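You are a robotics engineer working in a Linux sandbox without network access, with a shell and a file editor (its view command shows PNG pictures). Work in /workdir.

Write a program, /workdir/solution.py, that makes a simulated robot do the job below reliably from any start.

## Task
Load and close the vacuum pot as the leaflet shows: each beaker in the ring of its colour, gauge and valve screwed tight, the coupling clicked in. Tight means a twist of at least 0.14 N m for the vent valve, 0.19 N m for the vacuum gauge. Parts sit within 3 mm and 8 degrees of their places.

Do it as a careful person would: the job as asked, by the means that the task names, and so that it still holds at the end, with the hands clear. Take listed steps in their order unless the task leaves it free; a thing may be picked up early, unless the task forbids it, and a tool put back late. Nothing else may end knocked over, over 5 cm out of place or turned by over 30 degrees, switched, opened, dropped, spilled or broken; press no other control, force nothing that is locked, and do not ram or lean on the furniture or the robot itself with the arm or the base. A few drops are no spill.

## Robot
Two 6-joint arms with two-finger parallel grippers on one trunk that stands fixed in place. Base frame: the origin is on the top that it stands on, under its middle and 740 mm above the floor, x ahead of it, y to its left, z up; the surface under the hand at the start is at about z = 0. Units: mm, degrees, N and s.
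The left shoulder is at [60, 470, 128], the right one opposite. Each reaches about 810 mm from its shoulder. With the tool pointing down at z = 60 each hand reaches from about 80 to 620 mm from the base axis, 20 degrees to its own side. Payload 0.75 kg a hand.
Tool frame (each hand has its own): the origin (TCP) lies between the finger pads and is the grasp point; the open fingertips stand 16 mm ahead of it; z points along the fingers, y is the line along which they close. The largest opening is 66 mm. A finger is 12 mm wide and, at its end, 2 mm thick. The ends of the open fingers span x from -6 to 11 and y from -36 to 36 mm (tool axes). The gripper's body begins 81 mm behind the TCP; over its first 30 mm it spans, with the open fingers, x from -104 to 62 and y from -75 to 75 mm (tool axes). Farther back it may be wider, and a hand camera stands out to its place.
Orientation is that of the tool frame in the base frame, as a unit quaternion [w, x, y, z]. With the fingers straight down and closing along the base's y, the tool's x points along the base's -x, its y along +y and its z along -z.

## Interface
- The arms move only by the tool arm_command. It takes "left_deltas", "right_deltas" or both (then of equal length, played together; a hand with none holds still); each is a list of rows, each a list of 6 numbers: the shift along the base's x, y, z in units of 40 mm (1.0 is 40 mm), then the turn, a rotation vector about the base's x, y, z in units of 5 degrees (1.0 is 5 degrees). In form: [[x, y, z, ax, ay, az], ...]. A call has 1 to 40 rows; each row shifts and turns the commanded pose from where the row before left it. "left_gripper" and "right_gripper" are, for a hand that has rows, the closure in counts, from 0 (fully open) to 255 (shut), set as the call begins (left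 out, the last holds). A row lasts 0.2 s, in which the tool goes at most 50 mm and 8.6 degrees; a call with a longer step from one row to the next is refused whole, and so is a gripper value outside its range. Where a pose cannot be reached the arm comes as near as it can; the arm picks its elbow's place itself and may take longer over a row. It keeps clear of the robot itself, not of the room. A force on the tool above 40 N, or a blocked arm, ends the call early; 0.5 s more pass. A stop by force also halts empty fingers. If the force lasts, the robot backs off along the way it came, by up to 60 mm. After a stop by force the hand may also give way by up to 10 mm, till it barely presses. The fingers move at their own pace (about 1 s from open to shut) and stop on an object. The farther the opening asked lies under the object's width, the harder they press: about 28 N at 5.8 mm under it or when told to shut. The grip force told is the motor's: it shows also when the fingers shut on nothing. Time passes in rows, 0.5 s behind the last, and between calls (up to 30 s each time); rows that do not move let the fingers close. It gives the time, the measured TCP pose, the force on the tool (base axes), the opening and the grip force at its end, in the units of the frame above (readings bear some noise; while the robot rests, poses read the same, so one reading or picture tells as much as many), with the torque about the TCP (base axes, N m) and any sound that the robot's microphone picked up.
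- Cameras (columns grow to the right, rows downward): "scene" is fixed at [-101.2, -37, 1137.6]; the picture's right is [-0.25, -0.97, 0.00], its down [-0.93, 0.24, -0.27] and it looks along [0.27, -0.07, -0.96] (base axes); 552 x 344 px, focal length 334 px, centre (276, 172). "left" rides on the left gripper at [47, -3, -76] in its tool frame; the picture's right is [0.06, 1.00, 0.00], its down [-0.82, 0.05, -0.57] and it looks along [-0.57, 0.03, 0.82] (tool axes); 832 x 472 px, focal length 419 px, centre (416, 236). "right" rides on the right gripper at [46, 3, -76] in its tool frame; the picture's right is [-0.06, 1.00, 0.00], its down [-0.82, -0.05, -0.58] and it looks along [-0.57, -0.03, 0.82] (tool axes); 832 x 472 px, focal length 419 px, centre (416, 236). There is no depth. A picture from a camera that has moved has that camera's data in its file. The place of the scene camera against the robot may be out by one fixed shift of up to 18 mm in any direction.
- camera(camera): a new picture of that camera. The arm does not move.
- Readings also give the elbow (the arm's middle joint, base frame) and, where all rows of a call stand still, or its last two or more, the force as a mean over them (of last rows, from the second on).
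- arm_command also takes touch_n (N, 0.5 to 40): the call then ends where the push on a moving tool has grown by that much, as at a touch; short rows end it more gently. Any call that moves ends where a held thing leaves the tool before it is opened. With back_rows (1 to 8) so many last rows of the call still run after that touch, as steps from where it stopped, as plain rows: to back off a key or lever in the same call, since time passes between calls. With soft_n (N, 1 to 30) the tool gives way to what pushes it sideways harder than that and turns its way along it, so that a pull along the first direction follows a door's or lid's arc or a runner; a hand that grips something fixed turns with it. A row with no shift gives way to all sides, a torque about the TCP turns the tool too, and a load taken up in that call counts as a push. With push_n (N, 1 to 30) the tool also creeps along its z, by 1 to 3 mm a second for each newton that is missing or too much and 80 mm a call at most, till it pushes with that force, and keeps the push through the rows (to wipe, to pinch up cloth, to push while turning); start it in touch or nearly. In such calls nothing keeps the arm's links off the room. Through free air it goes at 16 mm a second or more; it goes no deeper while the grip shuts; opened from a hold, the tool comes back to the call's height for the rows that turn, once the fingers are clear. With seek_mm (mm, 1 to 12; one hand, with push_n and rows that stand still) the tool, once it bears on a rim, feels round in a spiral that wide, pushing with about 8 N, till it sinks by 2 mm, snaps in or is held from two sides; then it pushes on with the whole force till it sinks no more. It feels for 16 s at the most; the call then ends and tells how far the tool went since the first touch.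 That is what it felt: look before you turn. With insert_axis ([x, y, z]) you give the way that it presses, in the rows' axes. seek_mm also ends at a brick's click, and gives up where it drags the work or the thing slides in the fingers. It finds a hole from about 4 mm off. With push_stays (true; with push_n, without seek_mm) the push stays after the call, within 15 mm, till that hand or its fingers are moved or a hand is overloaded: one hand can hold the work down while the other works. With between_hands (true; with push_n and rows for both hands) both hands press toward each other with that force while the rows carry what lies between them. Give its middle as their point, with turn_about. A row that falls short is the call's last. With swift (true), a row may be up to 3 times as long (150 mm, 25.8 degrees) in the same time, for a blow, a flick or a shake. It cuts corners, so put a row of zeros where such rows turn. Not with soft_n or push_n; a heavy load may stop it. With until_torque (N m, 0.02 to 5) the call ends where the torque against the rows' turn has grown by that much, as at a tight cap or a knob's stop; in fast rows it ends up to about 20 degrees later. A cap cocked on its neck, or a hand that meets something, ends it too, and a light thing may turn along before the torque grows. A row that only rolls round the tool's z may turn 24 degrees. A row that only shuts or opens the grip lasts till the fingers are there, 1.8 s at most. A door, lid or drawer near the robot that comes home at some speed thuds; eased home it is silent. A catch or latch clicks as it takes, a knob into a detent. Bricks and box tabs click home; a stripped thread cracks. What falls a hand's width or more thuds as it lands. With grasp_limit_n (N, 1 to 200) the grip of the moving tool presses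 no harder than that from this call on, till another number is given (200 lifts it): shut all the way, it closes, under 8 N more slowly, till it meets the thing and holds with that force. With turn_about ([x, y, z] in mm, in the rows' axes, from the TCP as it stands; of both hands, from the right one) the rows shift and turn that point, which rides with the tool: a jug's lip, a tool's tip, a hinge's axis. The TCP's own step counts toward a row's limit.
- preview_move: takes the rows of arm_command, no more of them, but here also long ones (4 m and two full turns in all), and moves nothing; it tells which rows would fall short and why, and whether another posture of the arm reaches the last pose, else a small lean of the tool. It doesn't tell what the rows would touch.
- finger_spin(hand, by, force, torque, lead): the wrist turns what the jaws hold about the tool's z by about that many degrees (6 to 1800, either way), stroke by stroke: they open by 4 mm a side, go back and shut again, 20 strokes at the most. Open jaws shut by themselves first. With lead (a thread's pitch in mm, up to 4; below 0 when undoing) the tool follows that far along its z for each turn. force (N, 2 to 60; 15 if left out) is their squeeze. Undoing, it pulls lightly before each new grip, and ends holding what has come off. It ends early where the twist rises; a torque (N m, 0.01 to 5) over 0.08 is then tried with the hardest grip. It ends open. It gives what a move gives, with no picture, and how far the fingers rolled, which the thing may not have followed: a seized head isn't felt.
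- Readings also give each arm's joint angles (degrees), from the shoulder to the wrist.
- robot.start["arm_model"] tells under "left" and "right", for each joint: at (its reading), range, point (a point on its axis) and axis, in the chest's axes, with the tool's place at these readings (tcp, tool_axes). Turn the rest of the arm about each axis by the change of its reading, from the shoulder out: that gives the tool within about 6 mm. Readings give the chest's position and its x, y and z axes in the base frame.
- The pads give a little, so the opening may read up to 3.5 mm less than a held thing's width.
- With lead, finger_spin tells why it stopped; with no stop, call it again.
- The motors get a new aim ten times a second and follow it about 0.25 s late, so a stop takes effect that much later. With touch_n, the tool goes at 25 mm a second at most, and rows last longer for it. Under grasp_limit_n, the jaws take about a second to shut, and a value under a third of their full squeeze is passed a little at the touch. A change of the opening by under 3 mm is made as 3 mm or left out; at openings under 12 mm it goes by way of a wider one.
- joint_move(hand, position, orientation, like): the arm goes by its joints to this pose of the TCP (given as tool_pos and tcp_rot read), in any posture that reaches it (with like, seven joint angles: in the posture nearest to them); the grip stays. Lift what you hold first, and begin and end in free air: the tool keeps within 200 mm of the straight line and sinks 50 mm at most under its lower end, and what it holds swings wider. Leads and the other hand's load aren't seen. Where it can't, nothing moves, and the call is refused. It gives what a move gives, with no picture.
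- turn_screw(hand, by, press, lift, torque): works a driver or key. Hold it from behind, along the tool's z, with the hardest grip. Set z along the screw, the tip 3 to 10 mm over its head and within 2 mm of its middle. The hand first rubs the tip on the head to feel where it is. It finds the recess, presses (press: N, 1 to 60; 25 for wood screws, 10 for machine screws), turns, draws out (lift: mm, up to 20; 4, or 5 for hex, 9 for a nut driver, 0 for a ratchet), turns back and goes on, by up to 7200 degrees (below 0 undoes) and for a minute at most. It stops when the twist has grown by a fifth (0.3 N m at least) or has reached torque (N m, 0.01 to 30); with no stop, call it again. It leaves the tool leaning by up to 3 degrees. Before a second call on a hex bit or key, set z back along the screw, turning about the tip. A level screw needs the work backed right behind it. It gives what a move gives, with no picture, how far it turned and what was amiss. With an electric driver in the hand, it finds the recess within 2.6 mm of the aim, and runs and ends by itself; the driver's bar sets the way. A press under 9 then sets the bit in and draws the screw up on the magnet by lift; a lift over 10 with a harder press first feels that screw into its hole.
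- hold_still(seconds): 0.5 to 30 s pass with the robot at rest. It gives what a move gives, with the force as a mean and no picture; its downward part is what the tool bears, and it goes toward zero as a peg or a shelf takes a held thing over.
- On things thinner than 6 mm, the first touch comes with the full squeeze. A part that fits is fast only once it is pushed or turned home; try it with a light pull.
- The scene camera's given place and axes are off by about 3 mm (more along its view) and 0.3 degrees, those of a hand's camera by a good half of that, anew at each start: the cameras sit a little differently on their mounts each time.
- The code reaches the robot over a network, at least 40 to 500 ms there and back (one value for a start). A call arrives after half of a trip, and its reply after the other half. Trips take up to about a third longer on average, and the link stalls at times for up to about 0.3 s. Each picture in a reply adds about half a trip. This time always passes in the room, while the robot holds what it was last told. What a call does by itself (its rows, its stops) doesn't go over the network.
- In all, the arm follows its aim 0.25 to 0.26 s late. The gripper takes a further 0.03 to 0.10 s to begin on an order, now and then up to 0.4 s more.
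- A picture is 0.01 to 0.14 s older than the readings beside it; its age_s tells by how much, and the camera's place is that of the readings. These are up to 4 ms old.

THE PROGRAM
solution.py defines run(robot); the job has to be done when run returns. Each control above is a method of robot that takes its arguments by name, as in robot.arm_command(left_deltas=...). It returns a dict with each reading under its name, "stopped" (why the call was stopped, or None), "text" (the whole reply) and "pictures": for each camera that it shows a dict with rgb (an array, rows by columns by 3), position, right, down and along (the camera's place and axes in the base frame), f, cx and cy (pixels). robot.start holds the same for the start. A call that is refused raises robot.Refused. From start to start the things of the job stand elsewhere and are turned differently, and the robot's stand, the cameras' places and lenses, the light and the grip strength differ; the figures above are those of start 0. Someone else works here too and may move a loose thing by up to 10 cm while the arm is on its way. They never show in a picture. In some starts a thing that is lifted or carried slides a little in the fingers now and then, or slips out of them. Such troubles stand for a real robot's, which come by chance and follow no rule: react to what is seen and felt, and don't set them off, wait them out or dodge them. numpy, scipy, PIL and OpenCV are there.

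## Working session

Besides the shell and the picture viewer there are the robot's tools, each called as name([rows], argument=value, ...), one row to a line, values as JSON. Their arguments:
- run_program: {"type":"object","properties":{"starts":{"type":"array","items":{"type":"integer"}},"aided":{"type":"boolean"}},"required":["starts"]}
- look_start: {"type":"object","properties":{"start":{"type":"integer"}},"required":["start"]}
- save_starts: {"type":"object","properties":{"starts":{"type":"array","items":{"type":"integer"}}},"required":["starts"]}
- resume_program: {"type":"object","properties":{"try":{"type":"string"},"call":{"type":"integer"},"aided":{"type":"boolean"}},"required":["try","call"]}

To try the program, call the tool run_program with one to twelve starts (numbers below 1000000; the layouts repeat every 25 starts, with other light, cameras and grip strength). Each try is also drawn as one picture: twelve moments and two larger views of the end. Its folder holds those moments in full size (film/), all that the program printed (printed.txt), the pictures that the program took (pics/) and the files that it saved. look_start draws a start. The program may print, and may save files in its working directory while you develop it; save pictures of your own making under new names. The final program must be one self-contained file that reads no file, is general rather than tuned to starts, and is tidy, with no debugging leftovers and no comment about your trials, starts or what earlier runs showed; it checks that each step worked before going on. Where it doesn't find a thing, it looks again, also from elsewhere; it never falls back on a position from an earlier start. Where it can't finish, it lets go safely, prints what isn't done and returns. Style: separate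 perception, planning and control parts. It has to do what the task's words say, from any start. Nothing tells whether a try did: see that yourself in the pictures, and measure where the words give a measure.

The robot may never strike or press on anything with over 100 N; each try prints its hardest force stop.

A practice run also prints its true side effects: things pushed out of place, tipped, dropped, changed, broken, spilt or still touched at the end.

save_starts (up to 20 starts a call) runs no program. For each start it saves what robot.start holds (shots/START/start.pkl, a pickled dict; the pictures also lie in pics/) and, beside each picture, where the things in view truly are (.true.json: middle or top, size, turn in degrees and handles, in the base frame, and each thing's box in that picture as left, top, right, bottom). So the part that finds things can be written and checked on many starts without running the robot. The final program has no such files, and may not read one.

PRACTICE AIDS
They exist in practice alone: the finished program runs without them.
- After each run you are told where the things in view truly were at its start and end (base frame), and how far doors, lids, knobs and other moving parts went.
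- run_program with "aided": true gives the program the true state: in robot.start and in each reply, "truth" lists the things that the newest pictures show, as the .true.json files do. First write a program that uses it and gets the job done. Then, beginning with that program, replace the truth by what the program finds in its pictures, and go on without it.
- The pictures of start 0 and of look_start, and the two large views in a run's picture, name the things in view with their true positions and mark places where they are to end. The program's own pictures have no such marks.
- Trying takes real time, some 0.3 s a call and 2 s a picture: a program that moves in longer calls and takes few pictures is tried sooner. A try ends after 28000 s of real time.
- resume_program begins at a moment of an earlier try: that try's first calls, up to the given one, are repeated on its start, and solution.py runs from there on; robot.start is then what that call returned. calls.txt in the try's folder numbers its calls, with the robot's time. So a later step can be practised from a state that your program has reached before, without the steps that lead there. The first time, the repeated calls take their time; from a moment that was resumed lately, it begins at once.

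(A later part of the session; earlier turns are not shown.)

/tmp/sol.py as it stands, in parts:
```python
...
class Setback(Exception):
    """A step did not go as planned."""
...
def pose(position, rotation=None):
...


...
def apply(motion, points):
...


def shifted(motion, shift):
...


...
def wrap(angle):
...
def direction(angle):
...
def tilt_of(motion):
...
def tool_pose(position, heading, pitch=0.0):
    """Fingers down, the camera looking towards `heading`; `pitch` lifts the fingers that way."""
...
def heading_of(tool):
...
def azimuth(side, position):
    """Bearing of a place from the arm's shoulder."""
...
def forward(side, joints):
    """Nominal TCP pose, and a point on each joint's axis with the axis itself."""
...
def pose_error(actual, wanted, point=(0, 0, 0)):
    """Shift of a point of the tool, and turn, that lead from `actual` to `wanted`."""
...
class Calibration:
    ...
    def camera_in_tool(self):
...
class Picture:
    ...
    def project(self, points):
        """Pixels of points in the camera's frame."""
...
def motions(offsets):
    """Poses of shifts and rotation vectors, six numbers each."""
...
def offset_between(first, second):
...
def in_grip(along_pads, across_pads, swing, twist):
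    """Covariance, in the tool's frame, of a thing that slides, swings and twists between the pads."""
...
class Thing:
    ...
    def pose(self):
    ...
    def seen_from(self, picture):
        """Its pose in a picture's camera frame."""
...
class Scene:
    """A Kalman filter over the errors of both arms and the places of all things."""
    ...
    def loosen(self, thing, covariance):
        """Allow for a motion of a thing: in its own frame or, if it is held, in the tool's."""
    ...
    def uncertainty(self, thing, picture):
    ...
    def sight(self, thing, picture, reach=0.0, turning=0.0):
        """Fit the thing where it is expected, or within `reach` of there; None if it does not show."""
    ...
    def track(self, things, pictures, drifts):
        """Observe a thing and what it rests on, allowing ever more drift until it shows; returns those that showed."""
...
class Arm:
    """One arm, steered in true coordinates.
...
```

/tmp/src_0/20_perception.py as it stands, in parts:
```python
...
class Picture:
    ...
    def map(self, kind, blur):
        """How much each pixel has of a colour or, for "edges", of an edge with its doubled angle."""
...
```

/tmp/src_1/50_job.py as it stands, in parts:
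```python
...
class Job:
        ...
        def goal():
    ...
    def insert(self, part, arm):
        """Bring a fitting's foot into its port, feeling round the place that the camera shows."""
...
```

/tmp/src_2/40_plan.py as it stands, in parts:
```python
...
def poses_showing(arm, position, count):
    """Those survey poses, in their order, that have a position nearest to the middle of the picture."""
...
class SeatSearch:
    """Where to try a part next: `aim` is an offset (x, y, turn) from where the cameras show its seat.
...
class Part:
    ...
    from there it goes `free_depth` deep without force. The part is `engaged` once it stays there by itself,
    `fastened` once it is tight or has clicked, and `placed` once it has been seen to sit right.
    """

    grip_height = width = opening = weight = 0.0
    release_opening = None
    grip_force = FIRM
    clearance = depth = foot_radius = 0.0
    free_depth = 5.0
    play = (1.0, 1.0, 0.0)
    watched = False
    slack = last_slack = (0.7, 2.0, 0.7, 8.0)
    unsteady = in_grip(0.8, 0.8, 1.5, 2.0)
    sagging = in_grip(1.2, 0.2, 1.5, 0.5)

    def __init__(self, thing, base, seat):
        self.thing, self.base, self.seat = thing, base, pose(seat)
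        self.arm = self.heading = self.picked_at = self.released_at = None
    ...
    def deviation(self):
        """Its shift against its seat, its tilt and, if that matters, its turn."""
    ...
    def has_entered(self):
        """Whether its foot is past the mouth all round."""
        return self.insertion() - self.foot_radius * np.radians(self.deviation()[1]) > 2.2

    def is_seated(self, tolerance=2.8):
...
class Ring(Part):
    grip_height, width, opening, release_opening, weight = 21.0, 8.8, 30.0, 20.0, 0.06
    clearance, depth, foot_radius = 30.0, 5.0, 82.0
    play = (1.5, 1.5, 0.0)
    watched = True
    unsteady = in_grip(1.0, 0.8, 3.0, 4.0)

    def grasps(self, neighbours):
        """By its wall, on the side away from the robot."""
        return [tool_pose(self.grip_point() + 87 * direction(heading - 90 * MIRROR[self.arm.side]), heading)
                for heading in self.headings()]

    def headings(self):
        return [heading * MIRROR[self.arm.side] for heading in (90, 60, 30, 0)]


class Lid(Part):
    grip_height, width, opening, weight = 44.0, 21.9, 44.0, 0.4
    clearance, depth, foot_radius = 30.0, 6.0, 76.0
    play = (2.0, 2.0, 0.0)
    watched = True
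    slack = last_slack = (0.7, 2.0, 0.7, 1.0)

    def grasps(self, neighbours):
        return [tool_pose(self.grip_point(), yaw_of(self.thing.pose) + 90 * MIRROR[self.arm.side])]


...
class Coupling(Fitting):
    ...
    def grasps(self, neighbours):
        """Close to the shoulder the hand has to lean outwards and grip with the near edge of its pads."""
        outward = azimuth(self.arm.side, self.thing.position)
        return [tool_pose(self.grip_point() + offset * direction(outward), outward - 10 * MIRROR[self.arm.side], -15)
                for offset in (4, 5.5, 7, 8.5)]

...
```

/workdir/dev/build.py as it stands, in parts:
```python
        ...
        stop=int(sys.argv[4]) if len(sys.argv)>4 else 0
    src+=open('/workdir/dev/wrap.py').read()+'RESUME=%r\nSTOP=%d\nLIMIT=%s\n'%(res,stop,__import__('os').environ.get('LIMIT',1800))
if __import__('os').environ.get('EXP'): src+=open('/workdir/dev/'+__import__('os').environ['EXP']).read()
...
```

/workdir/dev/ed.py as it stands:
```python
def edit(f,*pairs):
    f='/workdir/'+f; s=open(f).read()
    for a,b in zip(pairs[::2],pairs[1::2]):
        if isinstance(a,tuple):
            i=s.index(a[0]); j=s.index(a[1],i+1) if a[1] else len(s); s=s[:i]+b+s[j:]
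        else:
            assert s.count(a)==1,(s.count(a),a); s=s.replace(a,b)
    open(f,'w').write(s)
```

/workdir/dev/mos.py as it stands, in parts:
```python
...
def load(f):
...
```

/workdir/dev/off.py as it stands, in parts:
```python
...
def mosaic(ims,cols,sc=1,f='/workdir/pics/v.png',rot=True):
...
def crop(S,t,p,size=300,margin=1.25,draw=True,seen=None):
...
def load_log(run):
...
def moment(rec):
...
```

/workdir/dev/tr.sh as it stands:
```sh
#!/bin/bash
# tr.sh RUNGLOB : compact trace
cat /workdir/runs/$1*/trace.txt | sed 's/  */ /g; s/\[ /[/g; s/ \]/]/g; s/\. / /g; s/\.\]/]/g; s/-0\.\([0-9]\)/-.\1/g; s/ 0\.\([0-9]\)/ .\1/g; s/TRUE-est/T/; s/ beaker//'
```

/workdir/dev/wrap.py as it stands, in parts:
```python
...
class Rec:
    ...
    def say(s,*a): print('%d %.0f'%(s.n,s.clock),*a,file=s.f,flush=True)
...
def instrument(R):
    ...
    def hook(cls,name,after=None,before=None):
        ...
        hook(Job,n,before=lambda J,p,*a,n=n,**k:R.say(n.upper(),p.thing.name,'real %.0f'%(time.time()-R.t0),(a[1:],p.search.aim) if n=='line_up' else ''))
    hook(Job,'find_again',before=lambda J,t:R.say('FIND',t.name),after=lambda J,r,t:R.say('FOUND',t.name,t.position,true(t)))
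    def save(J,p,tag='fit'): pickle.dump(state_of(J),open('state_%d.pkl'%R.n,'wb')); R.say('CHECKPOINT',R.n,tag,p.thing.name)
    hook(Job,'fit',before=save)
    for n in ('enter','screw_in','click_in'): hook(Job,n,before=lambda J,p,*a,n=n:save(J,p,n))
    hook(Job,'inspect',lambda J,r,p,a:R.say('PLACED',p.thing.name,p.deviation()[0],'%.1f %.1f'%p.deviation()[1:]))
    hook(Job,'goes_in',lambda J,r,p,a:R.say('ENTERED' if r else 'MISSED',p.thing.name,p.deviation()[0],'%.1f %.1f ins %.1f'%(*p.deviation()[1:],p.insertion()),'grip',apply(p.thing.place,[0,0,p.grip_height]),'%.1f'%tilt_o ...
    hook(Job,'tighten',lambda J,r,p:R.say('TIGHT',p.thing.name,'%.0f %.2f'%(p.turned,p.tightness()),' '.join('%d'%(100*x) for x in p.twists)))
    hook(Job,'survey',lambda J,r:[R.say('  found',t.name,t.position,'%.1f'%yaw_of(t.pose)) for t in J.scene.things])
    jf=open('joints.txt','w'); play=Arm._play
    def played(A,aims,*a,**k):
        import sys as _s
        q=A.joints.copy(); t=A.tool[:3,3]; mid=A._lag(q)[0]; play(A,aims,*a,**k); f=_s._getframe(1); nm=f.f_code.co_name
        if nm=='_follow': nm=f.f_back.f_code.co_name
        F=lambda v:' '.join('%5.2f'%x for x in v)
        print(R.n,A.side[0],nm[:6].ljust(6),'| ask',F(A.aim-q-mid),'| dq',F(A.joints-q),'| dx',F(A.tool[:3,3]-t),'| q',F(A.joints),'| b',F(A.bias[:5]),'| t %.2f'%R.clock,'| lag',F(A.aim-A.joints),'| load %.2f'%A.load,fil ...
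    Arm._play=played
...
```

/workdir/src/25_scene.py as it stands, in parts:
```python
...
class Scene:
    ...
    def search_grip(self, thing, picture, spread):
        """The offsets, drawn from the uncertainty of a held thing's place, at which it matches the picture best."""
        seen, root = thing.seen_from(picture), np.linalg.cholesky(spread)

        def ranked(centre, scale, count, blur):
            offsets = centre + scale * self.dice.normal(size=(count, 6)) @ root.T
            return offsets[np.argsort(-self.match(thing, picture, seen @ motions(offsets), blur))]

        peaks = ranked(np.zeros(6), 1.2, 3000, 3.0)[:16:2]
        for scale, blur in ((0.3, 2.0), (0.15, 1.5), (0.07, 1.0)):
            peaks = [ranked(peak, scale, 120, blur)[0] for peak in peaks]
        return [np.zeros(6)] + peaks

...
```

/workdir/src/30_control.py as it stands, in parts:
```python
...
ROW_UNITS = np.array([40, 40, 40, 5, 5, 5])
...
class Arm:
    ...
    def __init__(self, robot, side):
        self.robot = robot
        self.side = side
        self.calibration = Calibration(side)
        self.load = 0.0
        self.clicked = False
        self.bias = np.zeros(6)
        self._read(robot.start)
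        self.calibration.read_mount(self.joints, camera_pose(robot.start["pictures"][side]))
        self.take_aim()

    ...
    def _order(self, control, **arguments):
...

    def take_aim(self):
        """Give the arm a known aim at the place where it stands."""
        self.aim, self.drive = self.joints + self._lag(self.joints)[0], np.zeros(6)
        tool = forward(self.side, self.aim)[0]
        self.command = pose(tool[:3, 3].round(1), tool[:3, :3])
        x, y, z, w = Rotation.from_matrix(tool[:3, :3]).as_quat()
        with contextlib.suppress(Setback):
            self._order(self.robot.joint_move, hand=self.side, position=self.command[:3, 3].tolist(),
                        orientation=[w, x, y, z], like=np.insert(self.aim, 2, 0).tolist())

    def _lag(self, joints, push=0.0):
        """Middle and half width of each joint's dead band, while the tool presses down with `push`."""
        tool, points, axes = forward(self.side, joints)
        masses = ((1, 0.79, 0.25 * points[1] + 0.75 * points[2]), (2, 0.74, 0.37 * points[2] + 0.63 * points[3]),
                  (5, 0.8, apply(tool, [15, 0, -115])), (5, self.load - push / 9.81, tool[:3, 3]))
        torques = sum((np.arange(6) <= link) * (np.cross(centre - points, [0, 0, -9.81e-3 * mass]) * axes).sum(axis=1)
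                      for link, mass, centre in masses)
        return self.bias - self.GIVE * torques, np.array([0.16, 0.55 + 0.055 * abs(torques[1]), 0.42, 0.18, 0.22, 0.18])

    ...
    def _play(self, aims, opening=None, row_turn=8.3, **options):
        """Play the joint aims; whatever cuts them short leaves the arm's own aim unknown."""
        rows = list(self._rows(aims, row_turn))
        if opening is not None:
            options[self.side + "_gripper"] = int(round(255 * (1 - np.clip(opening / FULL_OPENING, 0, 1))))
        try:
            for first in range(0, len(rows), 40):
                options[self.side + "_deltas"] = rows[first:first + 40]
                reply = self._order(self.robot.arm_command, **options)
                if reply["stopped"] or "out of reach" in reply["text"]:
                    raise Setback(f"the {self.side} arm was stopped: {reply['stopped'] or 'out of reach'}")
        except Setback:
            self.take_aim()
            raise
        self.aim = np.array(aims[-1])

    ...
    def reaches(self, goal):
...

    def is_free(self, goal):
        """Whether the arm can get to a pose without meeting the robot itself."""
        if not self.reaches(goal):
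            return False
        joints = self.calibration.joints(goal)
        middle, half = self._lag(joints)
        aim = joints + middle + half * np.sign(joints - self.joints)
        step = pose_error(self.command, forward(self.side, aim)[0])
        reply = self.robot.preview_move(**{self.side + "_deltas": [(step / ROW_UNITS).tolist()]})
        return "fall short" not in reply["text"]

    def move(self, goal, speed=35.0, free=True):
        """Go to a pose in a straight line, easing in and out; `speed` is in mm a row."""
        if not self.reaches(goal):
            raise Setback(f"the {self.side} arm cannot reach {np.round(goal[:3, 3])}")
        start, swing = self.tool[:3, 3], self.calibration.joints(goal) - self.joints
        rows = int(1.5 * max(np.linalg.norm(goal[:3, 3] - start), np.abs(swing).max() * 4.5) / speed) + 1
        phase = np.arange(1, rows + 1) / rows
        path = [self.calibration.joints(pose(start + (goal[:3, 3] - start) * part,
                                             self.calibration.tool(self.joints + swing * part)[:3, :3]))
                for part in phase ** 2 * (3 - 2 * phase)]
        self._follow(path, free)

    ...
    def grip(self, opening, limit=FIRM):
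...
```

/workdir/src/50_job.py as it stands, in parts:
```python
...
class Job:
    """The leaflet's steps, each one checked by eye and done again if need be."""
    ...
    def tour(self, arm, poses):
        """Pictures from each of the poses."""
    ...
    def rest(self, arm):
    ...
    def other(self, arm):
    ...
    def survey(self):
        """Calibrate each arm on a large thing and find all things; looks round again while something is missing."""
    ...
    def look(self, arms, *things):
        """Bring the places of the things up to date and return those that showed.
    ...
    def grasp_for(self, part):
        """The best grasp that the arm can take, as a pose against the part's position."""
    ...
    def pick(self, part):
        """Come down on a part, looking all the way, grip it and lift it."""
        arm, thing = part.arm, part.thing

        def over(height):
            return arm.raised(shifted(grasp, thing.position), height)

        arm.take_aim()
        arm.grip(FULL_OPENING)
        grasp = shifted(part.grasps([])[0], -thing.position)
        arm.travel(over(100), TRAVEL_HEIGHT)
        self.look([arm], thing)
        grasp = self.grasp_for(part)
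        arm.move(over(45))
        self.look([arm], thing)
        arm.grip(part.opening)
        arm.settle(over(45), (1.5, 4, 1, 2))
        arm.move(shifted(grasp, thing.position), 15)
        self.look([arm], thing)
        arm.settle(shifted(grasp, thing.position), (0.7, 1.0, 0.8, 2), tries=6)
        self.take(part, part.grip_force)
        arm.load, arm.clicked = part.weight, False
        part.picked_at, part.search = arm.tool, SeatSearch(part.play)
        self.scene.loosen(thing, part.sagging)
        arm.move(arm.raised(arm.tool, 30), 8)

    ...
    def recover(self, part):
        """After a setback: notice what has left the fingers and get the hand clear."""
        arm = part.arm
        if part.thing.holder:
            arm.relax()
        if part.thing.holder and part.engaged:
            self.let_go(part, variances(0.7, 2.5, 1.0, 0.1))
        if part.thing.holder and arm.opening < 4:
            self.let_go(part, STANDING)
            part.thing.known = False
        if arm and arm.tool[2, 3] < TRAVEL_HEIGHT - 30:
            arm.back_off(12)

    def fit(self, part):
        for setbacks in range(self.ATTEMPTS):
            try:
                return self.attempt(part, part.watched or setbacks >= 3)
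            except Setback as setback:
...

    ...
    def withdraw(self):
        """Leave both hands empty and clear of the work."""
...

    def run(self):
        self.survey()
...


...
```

resume_program(try="runs/048_start125", call=972, aided=true)

```text
start 125: the program ran to its end; ended at 1369 s after 183 calls; force stops 0; side effects: none; picture: runs/049_start125/film.png
truly, at the start (base frame, mm): vacuum pot middle [191.0, -17.0, 37.0], turned -93.0 degrees; beaker carrier middle [80.0, 186.0, 37.0], turned -91.0 degrees; red resin beaker middle [236.0, -311.0, 34.0], turned -90.0 degrees; red resin beaker middle [236.0, -239.0, 34.0], turned -90.0 degrees; grey resin beaker middle [164.0, -239.0, 34.0], turned -90.0 degrees; white resin beaker middle [164.0, -311.0, 34.0], turned -90.0 degrees; sealing ring middle [200.0, -275.0, 14.0], turned -90.0 degrees; acrylic lid middle [220.0, 302.0, 30.0], turned -91.0 degrees; vacuum gauge middle [35.0, -265.0, 36.0], turned -90.0 degrees; vent valve middle [35.0, -190.0, 36.0], turned -90.0 degrees; hose coupling middle [35.0, -340.0, 37.0], turned -90.0 degrees; vacuum lid board middle [159.0, 253.0, 4.0], turned -91.0 degrees; beaker board middle [150.0, -275.0, 13.0], turned -90.0 degrees
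truly, at the end (base frame, mm): vacuum pot middle [191.0, -17.0, 37.0], turned -93.0 degrees; beaker carrier middle [192.0, -18.0, 37.0], turned -92.0 degrees; red resin beaker middle [161.0, -46.0, 38.0], turned -87.0 degrees; red resin beaker middle [223.0, 11.0, 38.0], turned -38.0 degrees; grey resin beaker middle [222.0, -50.0, 38.0], turned -21.0 degrees; white resin beaker middle [162.0, 13.0, 38.0], turned -13.0 degrees; sealing ring middle [191.0, -18.0, 75.0], turned -85.0 degrees; acrylic lid middle [191.0, -19.0, 90.0], turned -92.0 degrees; vacuum gauge middle [191.0, -19.0, 123.0], turned -17.0 degrees; vent valve middle [193.0, 41.0, 123.0], turned -16.0 degrees; hose coupling middle [36.0, -342.0, 37.0], turned -90.0 degrees; beaker board middle [150.0, -276.0, 13.0], turned -90.0 degrees; vacuum lid board middle [159.0, 253.0, 4.0], turned -91.0 degrees
right hand would fall short: row 24, 25, 26, 27, 28, 29, 30, 31, 32, 33, 34, 35, 36, 37, 38, 39, 40 (row 24: the arm would meet the robot's body; short by 4.0 mm and 0.0 degrees; no clear posture reaches the last pose from here)
32 z 44 p -15 h [347, 348, 349, 349, 348] lean [349, 349, 349, 349] x [348, 349] rev [324, 324, 324, 324]
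32 z 44 p -25 h [343, 345, 347, 347, 345] lean [347, 347, 347, 347] x [345, 346] rev [324, 324, 324, 324]
32 z 44 p -40 h [341, 343, 345, 345, 343] lean [345, 345, 345, 345] x [343, 344] rev [324, 324, 324, 324]
32 z 70 p -15 h [346, 347, 348, 348, 347] lean [349, 348, 348, 348] x [348, 348] rev [350, 352, 324, 324]
32 z 70 p -25 h [343, 346, 346, 346, 346] lean [346, 346, 346, 346] x [346, 346] rev [350, 350, 324, 324]
32 z 70 p -40 h [341, 343, 345, 345, 343] lean [345, 345, 345, 345] x [343, 344] rev [346, 347, 324, 324]
66 z 44 p -15 h [348, 350, 354, 355, 352] lean [354, 354, 355, 355] x [350, 353] rev [324, 324, 324, 324]
66 z 44 p -25 h [345, 348, 352, 352, 349] lean [352, 352, 353, 354] x [347, 349] rev [324, 324, 324, 324]
66 z 44 p -40 h [342, 346, 349, 349, 346] lean [349, 349, 349, 349] x [345, 347] rev [324, 324, 324, 324]
66 z 70 p -15 h [347, 350, 354, 354, 350] lean [354, 354, 353, 353] x [349, 351] rev [324, 324, 324, 324]
66 z 70 p -25 h [345, 348, 351, 351, 348] lean [352, 351, 351, 350] x [348, 350] rev [324, 324, 324, 324]
66 z 70 p -40 h [342, 346, 349, 349, 346] lean [349, 349, 349, 349] x [345, 347] rev [324, 324, 324, 324]
```

```bash
cd /workdir; export OMP_NUM_THREADS=1 OPENBLAS_NUM_THREADS=1; cat > /tmp/ed1.py <<'E'
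exec(open('/workdir/dev/ed.py').read())
edit('src/30_control.py',
('    def take_aim(','    def _lag('),'''    def take_aim(self):
        """Give the arm a known aim at the place where it stands, edging outwards if that is too near its own foot."""
        for _ in range(4):
            self.aim, self.drive = self.joints + self._lag(self.joints)[0], np.zeros(6)
            tool = forward(self.side, self.aim)[0]
            self.command = pose(tool[:3, 3].round(1), tool[:3, :3])
            x, y, z, w = Rotation.from_matrix(tool[:3, :3]).as_quat()
            with contextlib.suppress(Setback):
                self._order(self.robot.joint_move, hand=self.side, position=self.command[:3, 3].tolist(),
                            orientation=[w, x, y, z], like=np.insert(self.aim, 2, 0).tolist())
                return
            step = np.r_[3 * direction(azimuth(self.side, tool[:3, 3])), 0, 0, 0]
            self._order(self.robot.arm_command, **{self.side + "_deltas": [(step / ROW_UNITS).tolist()]})

''',
'''        self.bias = np.zeros(6)
''','''        self.bias = np.zeros(6)
        self.margin = 1.5
''',
'''                if reply["stopped"] or "out of reach" in reply["text"]:
                    raise Setback(f"the {self.side} arm was stopped: {reply['stopped'] or 'out of reach'}")
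''','''                if reply["stopped"]:
                    raise Setback(f"the {self.side} arm was {reply['stopped']}")
                if "out of reach" in reply["text"]:
                    self.margin = min(self.margin + 1.5, 6.0)
                    raise Setback(f"the {self.side} arm fell short")
''',
('    def is_free(','    def move('),'''    def is_free(self, goal):
        """Whether the arm, opened as it is, can get to a pose and a margin beyond without meeting the robot itself."""
        if not self.reaches(goal):
            return False
        joints = self.calibration.joints(shifted(goal, -self.margin * direction(azimuth(self.side, goal[:3, 3]))))
        middle, half = self._lag(joints)
        aim = joints + middle + half * np.sign(joints - self.joints)
        step = pose_error(self.command, forward(self.side, aim)[0])
        reply = self.robot.preview_move(**{self.side + "_deltas": [(step / ROW_UNITS).tolist()]})
        return "fall short" not in reply["text"]

''')
edit('src/40_plan.py','for offset in (4, 5.5, 7, 8.5)]','for offset in np.arange(4, 13.5, 1.5)]',
'''    free_depth = 5.0
    play = (1.0, 1.0, 0.0)''','''    free_depth, least_insertion = 5.0, 2.2
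    play = (1.0, 1.0, 0.0)''',
'np.radians(self.deviation()[1]) > 2.2','np.radians(self.deviation()[1]) > self.least_insertion',
'clearance, depth, foot_radius = 30.0, 5.0, 82.0','clearance, depth, foot_radius, least_insertion = 30.0, 5.0, 82.0, 1.3',
'clearance, depth, foot_radius = 30.0, 6.0, 76.0','clearance, depth, foot_radius, least_insertion = 30.0, 6.0, 76.0, 1.8')
edit('src/50_job.py','''        grasp = self.grasp_for(part)
        arm.move(over(45))
        self.look([arm], thing)
        arm.grip(part.opening)
''','''        arm.grip(part.opening)
        grasp = self.grasp_for(part)
        arm.move(over(45))
        self.look([arm], thing)
''',
'''            part.thing.known = False
        if arm and''','''            part.thing.known = False
        if part.thing.holder:
            self.scene.loosen(part.thing, self.HELD_DRIFTS[1])
            part.search = SeatSearch(part.play)
        if arm and''',
'part.watched or setbacks >= 3','part.watched or setbacks >= 2',
('    def run(self)',''),'''    def verify(self):
        """A last look at the closed pot: whatever no longer sits in its place does not count as done."""
        arm = self.arms["right"]
        self.rest(self.other(arm))
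        pictures = self.tour(arm, poses_showing(arm, self.lid.position, 2))
        for part in self.parts:
            if self.lid in part.thing.stack:
                self.scene.track(part.thing.stack, pictures, self.STANDING_DRIFTS)
        for part in self.parts:
            part.placed = part.is_seated(4.0)
        if not all(part.placed for part in self.parts):
            raise Setback("something has come out of place")

    def run(self):
        self.survey()
        for part in self.parts:
            self.fit(part)
        self.verify()


def run(robot):
    job = Job(robot)
    try:
        job.run()
        print("The vacuum pot is loaded and closed.")
    except (Setback, ArithmeticError, ValueError, cv2.error) as failure:
        print(f"Giving up: {failure}. Not done:", ", ".join(part.thing.name for part in job.parts if not part.placed))
    finally:
        job.withdraw()
''')
edit('dev/wrap.py','''    hook(Job,'survey',''','''    hook(Job,'verify',lambda J,r:R.say('VERIFIED',*['%.1f'%np.linalg.norm(p.deviation()[0]) for p in J.parts]))
    hook(Job,'survey',''')
E
python /tmp/ed1.py; LIMIT=2200 python dev/build.py dev 048_start125 967
```

```text
(no output)
```

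resume_program(try="runs/048_start125", call=967, aided=true)

```text
start 125: the program ran to its end; ended at 1621 s after 280 calls; force stops 0; side effects: none; picture: runs/050_start125/film.png
truly, at the start (base frame, mm): vacuum pot middle [191.0, -17.0, 37.0], turned -93.0 degrees; beaker carrier middle [80.0, 186.0, 37.0], turned -91.0 degrees; red resin beaker middle [236.0, -311.0, 34.0], turned -90.0 degrees; red resin beaker middle [236.0, -239.0, 34.0], turned -90.0 degrees; grey resin beaker middle [164.0, -239.0, 34.0], turned -90.0 degrees; white resin beaker middle [164.0, -311.0, 34.0], turned -90.0 degrees; sealing ring middle [200.0, -275.0, 14.0], turned -90.0 degrees; acrylic lid middle [220.0, 302.0, 30.0], turned -91.0 degrees; vacuum gauge middle [35.0, -265.0, 36.0], turned -90.0 degrees; vent valve middle [35.0, -190.0, 36.0], turned -90.0 degrees; hose coupling middle [35.0, -340.0, 37.0], turned -90.0 degrees; vacuum lid board middle [159.0, 253.0, 4.0], turned -91.0 degrees; beaker board middle [150.0, -275.0, 13.0], turned -90.0 degrees
truly, at the end (base frame, mm): vacuum pot middle [191.0, -17.0, 37.0], turned -93.0 degrees; beaker carrier middle [192.0, -18.0, 37.0], turned -92.0 degrees; red resin beaker middle [161.0, -46.0, 38.0], turned -87.0 degrees; red resin beaker middle [223.0, 11.0, 38.0], turned -38.0 degrees; grey resin beaker middle [222.0, -50.0, 38.0], turned -21.0 degrees; white resin beaker middle [162.0, 13.0, 38.0], turned -13.0 degrees; sealing ring middle [191.0, -18.0, 75.0], turned -85.0 degrees; acrylic lid middle [191.0, -19.0, 90.0], turned -92.0 degrees; vacuum gauge middle [191.0, -19.0, 123.0], turned -17.0 degrees; vent valve middle [193.0, 41.0, 123.0], turned -16.0 degrees; hose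 coupling middle [34.0, -336.0, 51.0], turned -84.0 degrees; beaker board middle [149.0, -276.0, 13.0], turned -90.0 degrees; vacuum lid board middle [159.0, 253.0, 4.0], turned -91.0 degrees; vacuum pot leaflet middle [445.0, -35.0, 133.0], turned -93.0 degrees
Setback: the hose coupling is out of reach.
Setback: the hose coupling is out of reach.
Setback: the hose coupling is not where it was.
Setback: the hose coupling is not where it was.
Setback: the hose coupling is not where it was.
Setback: the hose coupling is not where it was.
Setback: the hose coupling is not where it was.
Setback: the hose coupling is not where it was.
Giving up: the hose coupling could not be fitted. Not done: hose coupling
```

```bash
cd /workdir; dev/tr.sh 050 | grep -v "obs lid\|obs pot" | cut -c1-140 | head -70
```

```text
969 1298 CHECKPOINT 969 fit hose coupling
969 1298 PICK hose coupling real 1 
971 1300 grip [66] r [196.3 40.6 176.7] h-11 f[4 10 4] tw-.01 w65.8
972 1302 move r [195.4 38.7 197.1] h-11 f[-7 -22 -10] tw0.01 w65.8 e [-.9 -2 2.1]
973 1306 move r [43 -339.1 194.9] h88 f[0 8 3] tw-.06 w65.8 e [0.1 -.6 -.1]
974 1308 move r [43.4 -340.5 143.5] h88 f[1 -1 6] tw0.05 w65.8 e [0.5 -2.1 -.1]
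976 1309 obs hose coupling r #976 sup .92 n106 s13 [43.8 -343.4 11] tilt .0 T [-7.8 1.4 -0] y0 t0 z11
977 1311 grip [32] r [45 -343.1 144.3] h87 f[-2 1 -1] tw-.07 w31.6
984 1311 SETBACK the hose coupling is out of reach
984 1311 RECOVER hose coupling real 11 
986 1316 back_off [12] r [46.9 -345.8 156.1] h87 f[-1 6 -2] tw-.01 w31.6
986 1316 PICK hose coupling real 13 
988 1319 grip [66] r [47.3 -346.3 156.4] h87 f[-2 -2 -3] tw-.04 w65.8
989 1320 move r [42.7 -340.3 142.3] h87 f[1 -1 6] tw0.08 w65.8 e [-.6 -.9 -1.2]
991 1321 obs hose coupling r #991 sup .94 n106 s1 [43.8 -343.7 11] tilt .0 T [-7.8 1.7 -0] y0 t0 z11
992 1323 grip [32] r [42.6 -340.8 142.3] h87 f[0 -1 -1] tw-.02 w31.6
999 1323 SETBACK the hose coupling is out of reach
999 1323 RECOVER hose coupling real 19 
1001 1328 back_off [12] r [42.6 -343.1 154.2] h87 f[1 6 -3] tw0.01 w31.6
1002 1329 grip [66] l [229.6 333.2 251.5] h-30 f[-1 2 -1] tw-.01 w65.8
1003 1332 move l [179 139.8 195.7] h-86 f[-0 0 5] tw-.08 w65.8 e [0.1 -.9 .7]
1004 1334 move l [178.9 140.9 147] h-86 f[1 -0 5] tw-.07 w65.8 e [-0 .2 2]
1004 1334 PICK hose coupling real 25 
1006 1336 grip [66] r [42.7 -343 154.8] h87 f[1 -2 -2] tw0.00 w65.8
1007 1337 move r [42.9 -339.8 143] h87 f[-2 -3 4] tw0.01 w65.8 e [-.4 -.1 -.5]
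1009 1338 obs hose coupling r #1009 sup .92 n106 s0 [43.9 -343.8 11] tilt .0 T [-7.9 1.8 -0] y0 t0 z11
1010 1341 grip [32] r [43 -339.8 143.2] h87 f[1 -3 -2] tw0.01 w31.6
1018 1344 move r [40.5 -332.9 88.8] h87 f[-0 0 6] tw0.07 w31.6 e [-1.7 -2.1 .3]
1020 1346 obs hose coupling r #1020 sup .92 n103 s-1 [44.1 -343.7 11] tilt .0 T [-8.1 1.7 -0] y0 t0 z11
1021 1348 settle r [41.9 -331.5 88] h86 f[-0 6 2] tw0.06 w31.6 e [-.6 -.7 -.5 0 .1 -.9]
1022 1350 move r [43.6 -332.2 42.8] h87 f[-1 -0 7] tw0.02 w31.6 e [1.2 -1.4 -.7]
1024 1351 obs hose coupling r #1024 sup .92 n103 s2 [43.9 -343.5 11] tilt .0 T [-7.9 1.5 -0] y0 t0 z11
1025 1353 settle r [42.2 -331.2 43.4] h88 f[1 5 -3] tw-.04 w31.6 e [-.1 -.6 -.1 .2 .2 .8]
1026 1354 grip [0 200] r [42.7 -330.9 43.5] h88 f[-0 -1 -0] tw0.03 w16.2
1027 1356 move r [43.3 -331.2 73] h88 f[-0 2 -9] tw-.02 w16.2 e [0.6 -.3 -.5]
1027 1356 CHECKPOINT 1027 enter hose coupling
1027 1356 ENTER hose coupling real 41 
1027 1356 LINE_UP hose coupling real 41 ((14.0, 7.0), array([0., 0., 0]))
1028 1359 move r [43.2 -329.6 198.4] h88 f[0 2 -7] tw-.01 w16.2 e [-.1 1.6 -.2]
1029 1364 move r [195 -69.7 200.2] h81 f[-5 -13 -5] tw0.03 w16.5 e [0.9 -2.8 1.5]
1033 1367 obs hose coupling H r #1031 NONE [195.2 -82.2 167.7] tilt .9 T [-6 2.5 .3] y0 t1 z168
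1033 1367 obs hose coupling H l #1033 sup .49 n63 s6 [194.8 -81.6 166.6] tilt 2.0 T [-5.6 2.5 1.4] y0 t1 z168
1034 1370 move r [194.7 -67.2 155.1] h81 f[1 2 5] tw0.03 w16.5 e [1 -.3 2.9]
1037 1371 obs hose coupling H r #1036 NONE [194.1 -80.4 123.4] tilt .7 T [-5.9 2.7 1.1] y0 t3 z124
1037 1371 obs hose coupling H l #1037 sup .42 n107 s4 [194.1 -80.5 123.8] tilt .6 T [-6 2.8 .7] y0 t3 z124
1038 1374 settle r [194.6 -65.6 152.9] h81 f[-0 0 4] tw0.01 w16.5 e [-.1 .4 1.3 -.3 .2 -.1]
1041 1375 obs hose coupling H r #1040 NONE [193.9 -78.1 120] tilt .6 T [-5.8 2.3 .5] y0 t2 z120
1041 1375 obs hose coupling H l #1041 sup .46 n91 s6 [193.9 -77.9 120.4] tilt .8 T [-5.9 2.3 .1] y0 t2 z120
1046 1382 sink [4.5] r [194.9 -65 148.1] h81 f[2 3 5] tw0.02 w16.5
1048 1384 settle r [195.2 -66.3 147.2] h81 f[-0 -4 -6] tw0.03 w16.5 e [0.2 -.4 -.6 -.6 .2 -.1]
1058 1395 sink [7.1] r [195.8 -65.9 140] h81 f[-4 -13 1] tw-.02 w16.5
1061 1396 obs hose coupling H r #1060 NONE [195.1 -79.3 110.2] tilt 1.3 T [-6.3 2.7 .3] y0 t5 z110
1061 1396 obs hose coupling H l #1061 NONE [195.1 -79.3 110.2] tilt 1.3 T [-6.3 2.7 .3] y0 t5 z110
1061 1396 obs hose coupling H r #1060 NONE [195.1 -79.3 110.2] tilt 1.3 T [-6.3 2.7 .3] y0 t5 z110
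1061 1396 obs hose coupling H l #1061 sup .52 n73 s30 [196.1 -75.5 104.4] tilt 7.0 T [-6.7 2.7 6.3] y0 t5 z110
1061 1396 ENTERED hose coupling [1.9 3.4 6.5] 7.0 .0 ins 7.5 grip [11.2 -1.7 9.3] 24.3
1061 1396 CHECKPOINT 1061 click_in hose coupling
1061 1396 CLICK_IN hose coupling real 105 
1062 1399 press [8] r [196 -65.7 140.5] h81 f[2 4 6] tw-.03 w16.5
1063 1400 press [10] r [195.7 -65.6 139.5] h81 f[-0 0 9] tw0.00 w16.5
1064 1402 press [12] r [196 -65.6 136.2] h81 f[-4 -12 5] tw0.00 w16.5
1066 1402 obs hose coupling H r #1066 NONE [196 -75.5 98.4] tilt 6.9 T [-6.6 1.6 6.3] y0 t5 z104
1066 1402 obs hose coupling H r #1066 NONE [196 -75.5 98.4] tilt 6.9 T [-6.6 1.6 6.3] y0 t5 z104
1066 1402 obs hose coupling H r #1066 NONE [196 -75.5 98.4] tilt 6.9 T [-6.6 1.6 6.3] y0 t5 z104
1066 1402 SETBACK the hose coupling is not where it was
1066 1402 RECOVER hose coupling real 117 
1069 1407 back_off [12] r [195.7 -65.9 148.3] h81 f[3 11 -1] tw0.02 w16.5
1070 1408 grip [66] l [178.8 141.1 147.9] h-86 f[-0 2 0] tw-.07 w65.8
1071 1409 move l [178.9 140.7 146] h-86 f[-3 6 0] tw-.06 w65.8 e [-.3 -.5 1]
1071 1409 CHECKPOINT 1071 enter hose coupling
```

```bash
cd /workdir; export OMP_NUM_THREADS=1 OPENBLAS_NUM_THREADS=1; cat > /tmp/e9.py <<'E'
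exec(open('/workdir/dev/off.py').read())
L=load_log('050')
for n in (976,991,1009,1024):
    S,T,p=moment(L[n]); c=S.arms['right'].calibration; t=T['coupling']; P=apply(t.pose,[0,0,32.5]); az=azimuth('right',P)
    A=Arm.__new__(Arm); A.side='right'; A.load=0; A.bias=L[n][4]['cal']['right'][2]; A.joints=S.arms['right'].joints
    j=c.joints(tool_pose(P,az-10,-15)); m,h=A._lag(j); f=lambda j:forward('right',j)[0]
    print(n,'now',f(A.joints)[:3,3],'goal',f(j)[:3,3],'mid',f(j+m)[:3,3],'aim',f(j+m+h*np.sign(j-A.joints))[:3,3],'h',round(heading_of(f(j+m))),round(tilt_of(f(j+m))),m,c.errors[:9])
ims=[]
for n in (1031,1033,1060,1061):
    S,T,p=moment(L[n]); t=T['coupling']; ims.append(crop(S,t,p,330,1.4,draw=True))
mosaic(ims,4)
E
python /tmp/e9.py; dev/tr.sh 050 | awk '$1>1071' | grep -v "obs lid\|obs pot" | cut -c1-140 | head -24
```

```text
976 now [  37.25 -349.72  146.34] goal [  36.68 -349.83   46.28] mid [  36.64 -348.81   47.84] aim [  35.94 -351.85   45.06] h 85 17 [-0.07 -0.17 -0.28  0.03  0.33 -0.03] [ 1.56  0.29 -0.39 -2.54 -1.86  0.34  2.61 -0.83 -1.  ]
991 now [  35.47 -348.06  144.53] goal [  37.11 -350.76   46.26] mid [  37.13 -349.46   47.97] aim [  37.08 -352.36   45.19] h 84 17 [-0.1  -0.21 -0.31  0.03  0.32 -0.05] [ 1.55  0.29 -0.41 -2.54 -1.84  0.34  2.42 -0.92 -1.08]
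1009 now [  35.77 -347.54  145.33] goal [  37.15 -351.08   46.26] mid [  37.16 -349.68   48.04] aim [  37.11 -352.58   45.26] h 84 17 [-0.1  -0.25 -0.31  0.03  0.31 -0.05] [ 1.55  0.3  -0.41 -2.54 -1.84  0.34  2.39 -0.92 -1.08]
1024 now [  37.9  -339.78   45.58] goal [  37.45 -351.11   46.27] mid [  37.49 -349.27   48.07] aim [  36.71 -351.98   48.35] h 84 17 [-0.12 -0.26 -0.33  0.02  0.24 -0.05] [ 1.54  0.3  -0.41 -2.54 -1.84  0.34  2.39 -0.92 -1.09]
1072 1412 move r [195 -64.4 157] h81 f[-3 -9 -1] tw-.04 w16.5 e [0.4 .7 1.7]
1076 1414 obs hose coupling H r #1074 NONE [195.1 -78.8 121.2] tilt .8 T [-6.8 3.1 5.3] y0 t11 z126
1076 1414 obs hose coupling H l #1076 NONE [195.1 -78.8 121.2] tilt .8 T [-6.8 3.1 5.3] y0 t11 z126
1076 1414 obs hose coupling H r #1074 NONE [195.1 -78.8 121.2] tilt .8 T [-6.8 3.1 5.3] y0 t11 z126
1076 1414 obs hose coupling H l #1076 NONE [195.1 -78.8 121.2] tilt .8 T [-6.8 3.1 5.3] y0 t11 z126
1076 1414 obs hose coupling H r #1074 NONE [195.1 -78.8 121.2] tilt .8 T [-6.8 3.1 5.3] y0 t11 z126
1076 1414 obs hose coupling H l #1076 NONE [195.1 -78.8 121.2] tilt .8 T [-6.8 3.1 5.3] y0 t11 z126
1076 1414 SETBACK the hose coupling is not where it was
1076 1414 RECOVER hose coupling real 139 
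1079 1420 back_off [12] r [194.5 -65.7 171.7] h81 f[7 21 4] tw0.02 w16.5
1080 1421 grip [66] l [179.2 139.6 147.2] h-86 f[-0 4 -3] tw0.07 w65.8
1081 1422 move l [179.8 141.4 144.6] h-86 f[0 -1 6] tw-.07 w65.8 e [0.6 .3 -.4]
1081 1422 CHECKPOINT 1081 enter hose coupling
1081 1422 ENTER hose coupling real 149 
1081 1422 LINE_UP hose coupling real 149 ((14.0, 7.0), array([0., 0., 0]))
1082 1424 move r [195 -65.4 156.7] h81 f[0 3 5] tw-.03 w16.5 e [0.4 -.3 1.5]
1086 1426 obs hose coupling H r #1084 NONE [194.5 -79.8 120.5] tilt .8 T [-6.4 3.2 5.5] y0 t11 z126
1086 1426 obs hose coupling H l #1086 NONE [194.5 -79.8 120.5] tilt .8 T [-6.4 3.2 5.5] y0 t11 z126
1086 1426 obs hose coupling H r #1084 NONE [194.5 -79.8 120.5] tilt .8 T [-6.4 3.2 5.5] y0 t11 z126
1086 1426 obs hose coupling H l #1086 NONE [194.5 -79.8 120.5] tilt .8 T [-6.4 3.2 5.5] y0 t11 z126
1086 1426 obs hose coupling H r #1084 NONE [194.5 -79.8 120.5] tilt .8 T [-6.4 3.2 5.5] y0 t11 z126
1086 1426 obs hose coupling H l #1086 sup .78 n77 s34 [194.5 -79.8 120.5] tilt .8 T [-6.4 3.2 5.5] y0 t11 z126
1086 1426 SETBACK the hose coupling is not where it was
1086 1426 RECOVER hose coupling real 158 
```

View /workdir/pics/v.png

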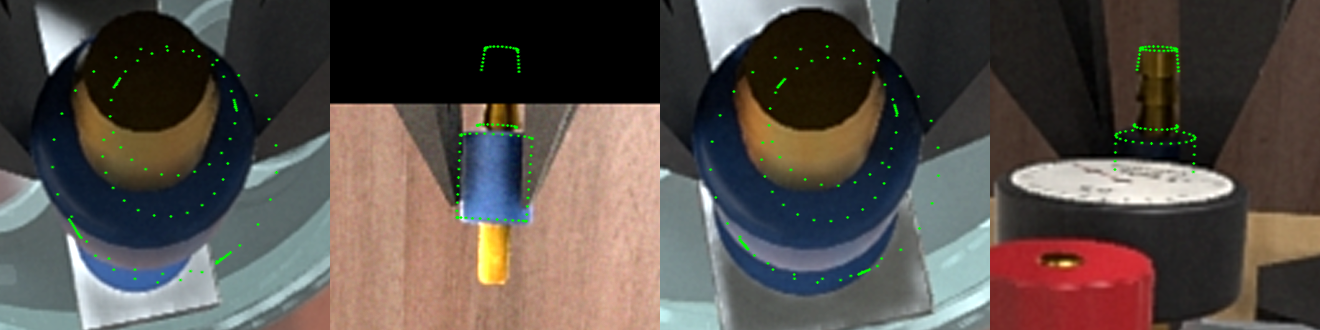

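```bash
cd /workdir; export OMP_NUM_THREADS=1 OPENBLAS_NUM_THREADS=1; cat > /tmp/e9.py <<'E'
exec(open('/workdir/dev/off.py').read())
L=load_log('050'); ims=[]
old=Scene.fit; F=[]
def fit(S,t,p,seen,prior,w): f=old(S,t,p,seen,prior,w); F.append(f); return f
Scene.fit=fit
for n in (1031,1074):
  for dr in (Job.HELD_DRIFTS[1],Job.HELD_DRIFTS[2],in_grip(5,1.5,6,4)):
    S,T,p=moment(L[n]); t=T['coupling']; S.loosen(t,dr); F.clear(); r=S.sight(t,p)
    f=max(F,key=lambda f:f.support**4*f.count); pl=p.calibration.camera_in_tool()@f.seen
    print(n,r is not None,'%.2f %d'%(f.support,f.count),'grip',apply(t.place,[0,0,32.5]),'->',apply(pl,[0,0,32.5]),t.place[:3,2]*57,pl[:3,2]*57,sorted(round(x.support,2) for x in F)[::3])
    ims.append(crop(S,t,p,300,1.3,seen=f.seen))
mosaic(ims,3)
E
python /tmp/e9.py
```

```text
1031 False 0.49 82 grip [12.17 -1.68  3.18] -> [ 9.84 -0.2   3.88] [ 14.49   0.2  -55.13] [ 17.97   0.84 -54.09] [0.14, 0.28, 0.31, 0.35, 0.39, 0.49]
1031 False 0.54 65 grip [12.17 -1.68  3.18] -> [10.72 -0.22  1.18] [ 14.49   0.2  -55.13] [ 18.05   3.22 -53.97] [0.1, 0.3, 0.39, 0.45, 0.47, 0.5]
1031 False 0.52 54 grip [12.17 -1.68  3.18] -> [10.98 -0.05  0.1 ] [ 14.49   0.2  -55.13] [ 22.6    1.08 -52.32] [0.22, 0.3, 0.35, 0.38, 0.41, 0.46]
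1074 False 0.55 78 grip [11.22 -1.68  9.35] -> [ 9.81 -0.11  3.54] [ 23.42   0.06 -51.97] [ 18.27  -1.   -53.98] [0.25, 0.31, 0.32, 0.32, 0.38, 0.45]
1074 False 0.51 85 grip [11.22 -1.68  9.35] -> [ 6.11 -0.03 15.02] [ 23.42   0.06 -51.97] [ 19.18  -2.55 -53.62] [0.19, 0.37, 0.4, 0.45, 0.51, 0.51]
1074 True 0.64 69 grip [11.22 -1.68  9.35] -> [10.8  -0.21  0.46] [ 23.42   0.06 -51.97] [ 18.63   4.53 -53.68] [0.19, 0.29, 0.41, 0.48, 0.54, 0.58]
```

View /workdir/pics/v.png

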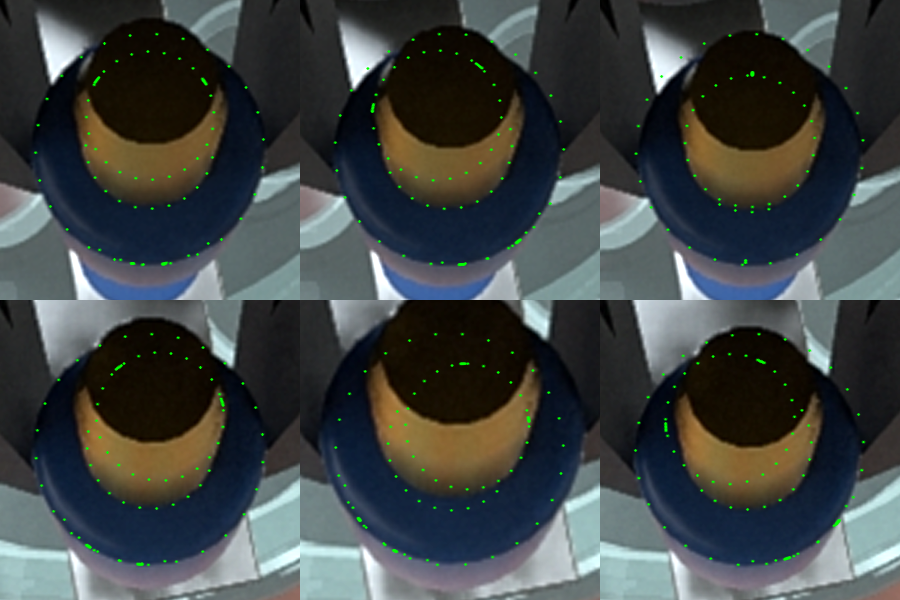

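```bash
cd /workdir; export OMP_NUM_THREADS=1 OPENBLAS_NUM_THREADS=1; cat > /tmp/mk.py <<'E'
exec(open('/workdir/dev/off.py').read())
import re
out=[]
for run in ('048_start119','048_start120','048_start124','044_start121','050'):
    tr=open(glob.glob('/workdir/runs/%s*/trace.txt'%run)[0]).read(); L=load_log(run)
    for nm,key in (('hose coupling','coupling'),('vent valve','valve'),('vacuum gauge','gauge'),('white beaker','white beaker'),('red beaker','red beaker'),('sealing ring','ring'),('lid','lid'),('carrier','carrier')):
        ns=[int(m[2]) for m in re.finditer(r'obs %s H (l|r) #(\d+) sup 0.[789]'%nm,tr) if (m[1]=='l')==(key in('lid','carrier'))]
        if run=='048_start119' and key=='coupling': ns=[1665,1665]
        if len(ns)>1: out.append((run,key,L[ns[1]]))
pickle.dump(out,open('/workdir/dev/held.pkl','wb')); print(len(out))
E
python /tmp/mk.py; cat > dev/hb.py <<'E'
exec(open('/workdir/dev/off.py').read())
import collections
R=collections.defaultdict(lambda:np.zeros(3,int)); rng=np.random.default_rng(1); t0=time.time()
for run,key,rec in pickle.load(open('/workdir/dev/held.pkl','rb')):
    if len(sys.argv)>1 and key not in sys.argv: continue
    S,T,p=moment(rec); t=T[key]; S.loosen(t,in_grip(.3,.2,.3,.2))
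    f=S.fit(t,p,t.seen_from(p),S.uncertainty(t,p),7.0); good=p.calibration.camera_in_tool()@f.seen; C=S.covariance.copy()
    for lvl in (1,2):
        for k in range(4):
            D=Job.HELD_DRIFTS[lvl]; S.covariance=C.copy(); t.place=motions(rng.normal(size=6)*np.sqrt(np.diag(D)))@good
            ok=S.track([t],[p],Job.HELD_DRIFTS); d=offset_between(good,t.place); e=max(np.hypot(*d[:2])/1.5,abs(d[2])/2.5,np.hypot(*d[3:5])/2.5)
            R[key,lvl][1 if not ok else 0 if e<1 else 2]+=1
print({k:tuple(map(int,v)) for k,v in sorted(R.items())},sum(R.values()),'%.0fs'%(time.time()-t0))
E
python dev/hb.py
```

```text
29
{('carrier', 1): (16, 0, 0), ('carrier', 2): (15, 0, 1), ('coupling', 1): (15, 0, 5), ('coupling', 2): (7, 5, 8), ('gauge', 1): (16, 0, 0), ('gauge', 2): (14, 0, 2), ('lid', 1): (16, 0, 0), ('lid', 2): (9, 3, 4), ('red beaker', 1): (16, 0, 0), ('red beaker', 2): (16, 0, 0), ('valve', 1): (12, 0, 4), ('valve', 2): (8, 0, 8), ('white beaker', 1): (15, 0, 1), ('white beaker', 2): (13, 1, 2)} [188   9  35] 132s
```

```bash
cd /workdir; export OMP_NUM_THREADS=1 OPENBLAS_NUM_THREADS=1; cat > /tmp/ed1.py <<'E'
exec(open('/workdir/dev/ed.py').read())
edit('src/25_scene.py',('        peaks = ranked(np.zeros(6), 1.2','        for scale, blur in ((0.3'),'''        offsets, peaks = ranked(np.zeros(6), 1.2, 5000, 3.0), []
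        poses = seen @ motions(offsets)
        pixels = picture.project(thing.shape.sketch[0][::4] @ poses[:, :3, :3].transpose(0, 2, 1) + poses[:, None, :3, 3])
        while len(peaks) < 12 and len(offsets):
            peaks.append(offsets[0])
            apart = np.linalg.norm(pixels - pixels[0], axis=2).mean(axis=1) > 5
            offsets, pixels = offsets[apart], pixels[apart]
''')
edit('dev/hb.py',"            R[key,lvl]","            if V and (e>=1 or not ok): print(run[-3:],key,lvl,'good %.2f'%f.support,np.round(d[:5],1),log)\n            R[key,lvl]",
"ok=S.track(","log.clear(); ok=S.track(",
"import collections","""import collections
V=os.environ.get('V'); log=[]; old=Scene.sight
def sight(S,*a): r=old(S,*a); log.append(r and round(r.support,2)); return r
Scene.sight=sight""")
E
python /tmp/ed1.py; V=1 python dev/hb.py coupling lid > /tmp/o1 & V=1 python dev/hb.py valve gauge > /tmp/o2; wait; cat /tmp/o1 /tmp/o2
```

```text
119 coupling 2 good 0.86 [-1.5  5.7 -7.7 10.2  3.3] [None, None, 0.6]
119 coupling 2 good 0.86 [ 5.2 -6.5  3.9 -2.3 -4.8] [None, None, None]
119 coupling 2 good 0.86 [-1.   2.9 -1.2  2.9  1.2] [0.7]
120 coupling 2 good 0.74 [-1.8 -3.7 -0.3  0.3 -0.7] [None, None, 0.8]
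124 coupling 2 good 0.92 [-0.7  3.5 -2.9  2.5  1.3] [0.68]
124 lid 2 good 0.80 [-1.3 -0.8 -0.5 -0.   0. ] [None, None, 0.8]
121 coupling 2 good 0.83 [ 0.6  3.9 -0.7  4.  -0.6] [None, 0.67]
121 coupling 2 good 0.83 [-0.9 10.2 -4.9 15.4  1.2] [None, 0.78, 0.63]
121 coupling 2 good 0.83 [-0.4 -6.2 -1.1 -4.   1.5] [None, None, None]
121 lid 2 good 0.76 [ 1.4  0.4 -2.8  0.  -0.1] [None, None, 0.77]
121 lid 2 good 0.76 [-0.7 -1.6 -1.5 -0.8  1.1] [0.7, 0.71]
050 coupling 1 good 0.41 [-1.7 -5.2 -0.7 -8.6  3.1] [0.79]
050 coupling 1 good 0.41 [-2.  -5.  -0.8 -8.5  3.3] [0.75]
050 coupling 1 good 0.41 [-1.9 -4.9 -0.6 -8.6  3.1] [0.73]
050 coupling 2 good 0.41 [ 0.3  0.5 10.5  0.  -0.5] [0.69]
050 coupling 2 good 0.41 [-2.  -5.6 -2.  -9.1  3.3] [0.74]
050 coupling 2 good 0.41 [-1.6 -4.9  0.2 -8.2  3. ] [0.79]
050 coupling 2 good 0.41 [-1.4 -4.3  1.5 -7.3  2.6] [0.82]
{('coupling', 1): (17, 0, 3), ('coupling', 2): (8, 2, 10), ('lid', 1): (16, 0, 0), ('lid', 2): (13, 0, 3)} [54  2 16] 61s
119 valve 2 good 0.89 [-0.6  5.4 -1.2  5.9  0.8] [0.71]
120 valve 2 good 0.86 [ 1.5 -4.1 -2.8  0.2 -1. ] [None, None, 0.92]
120 valve 2 good 0.86 [-1.1  1.3  0.   1.   1.3] [0.83]
124 valve 1 good 0.23 [ -0.2  -2.4 -11.6  -2.4  -0.6] [None, 0.86, 0.87]
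124 valve 1 good 0.23 [  0.1  -2.4 -10.   -1.8  -0.8] [None, 0.88]
124 valve 1 good 0.23 [  0.   -1.3 -11.8  -2.   -0.8] [None, 0.86, 0.92]
124 valve 1 good 0.23 [ -0.4  -2.3 -11.1  -2.6  -0.4] [None, 0.81, 0.9]
124 valve 2 good 0.23 [ -0.1  -1.7 -11.4  -2.1  -0.6] [None, 0.81, 0.87]
124 valve 2 good 0.23 [ -2.1   0.7 -12.8  -2.1   0.4] [None, None, 0.92]
124 valve 2 good 0.23 [  0.3  -1.6 -12.   -2.1  -0.5] [None, 0.86, 0.87]
124 valve 2 good 0.23 [ -0.3  -0.1 -11.6  -1.9  -0.3] [None, None, 0.92]
{('gauge', 1): (16, 0, 0), ('gauge', 2): (16, 0, 0), ('valve', 1): (12, 0, 4), ('valve', 2): (9, 0, 7)} [53  0 11] 34s
```

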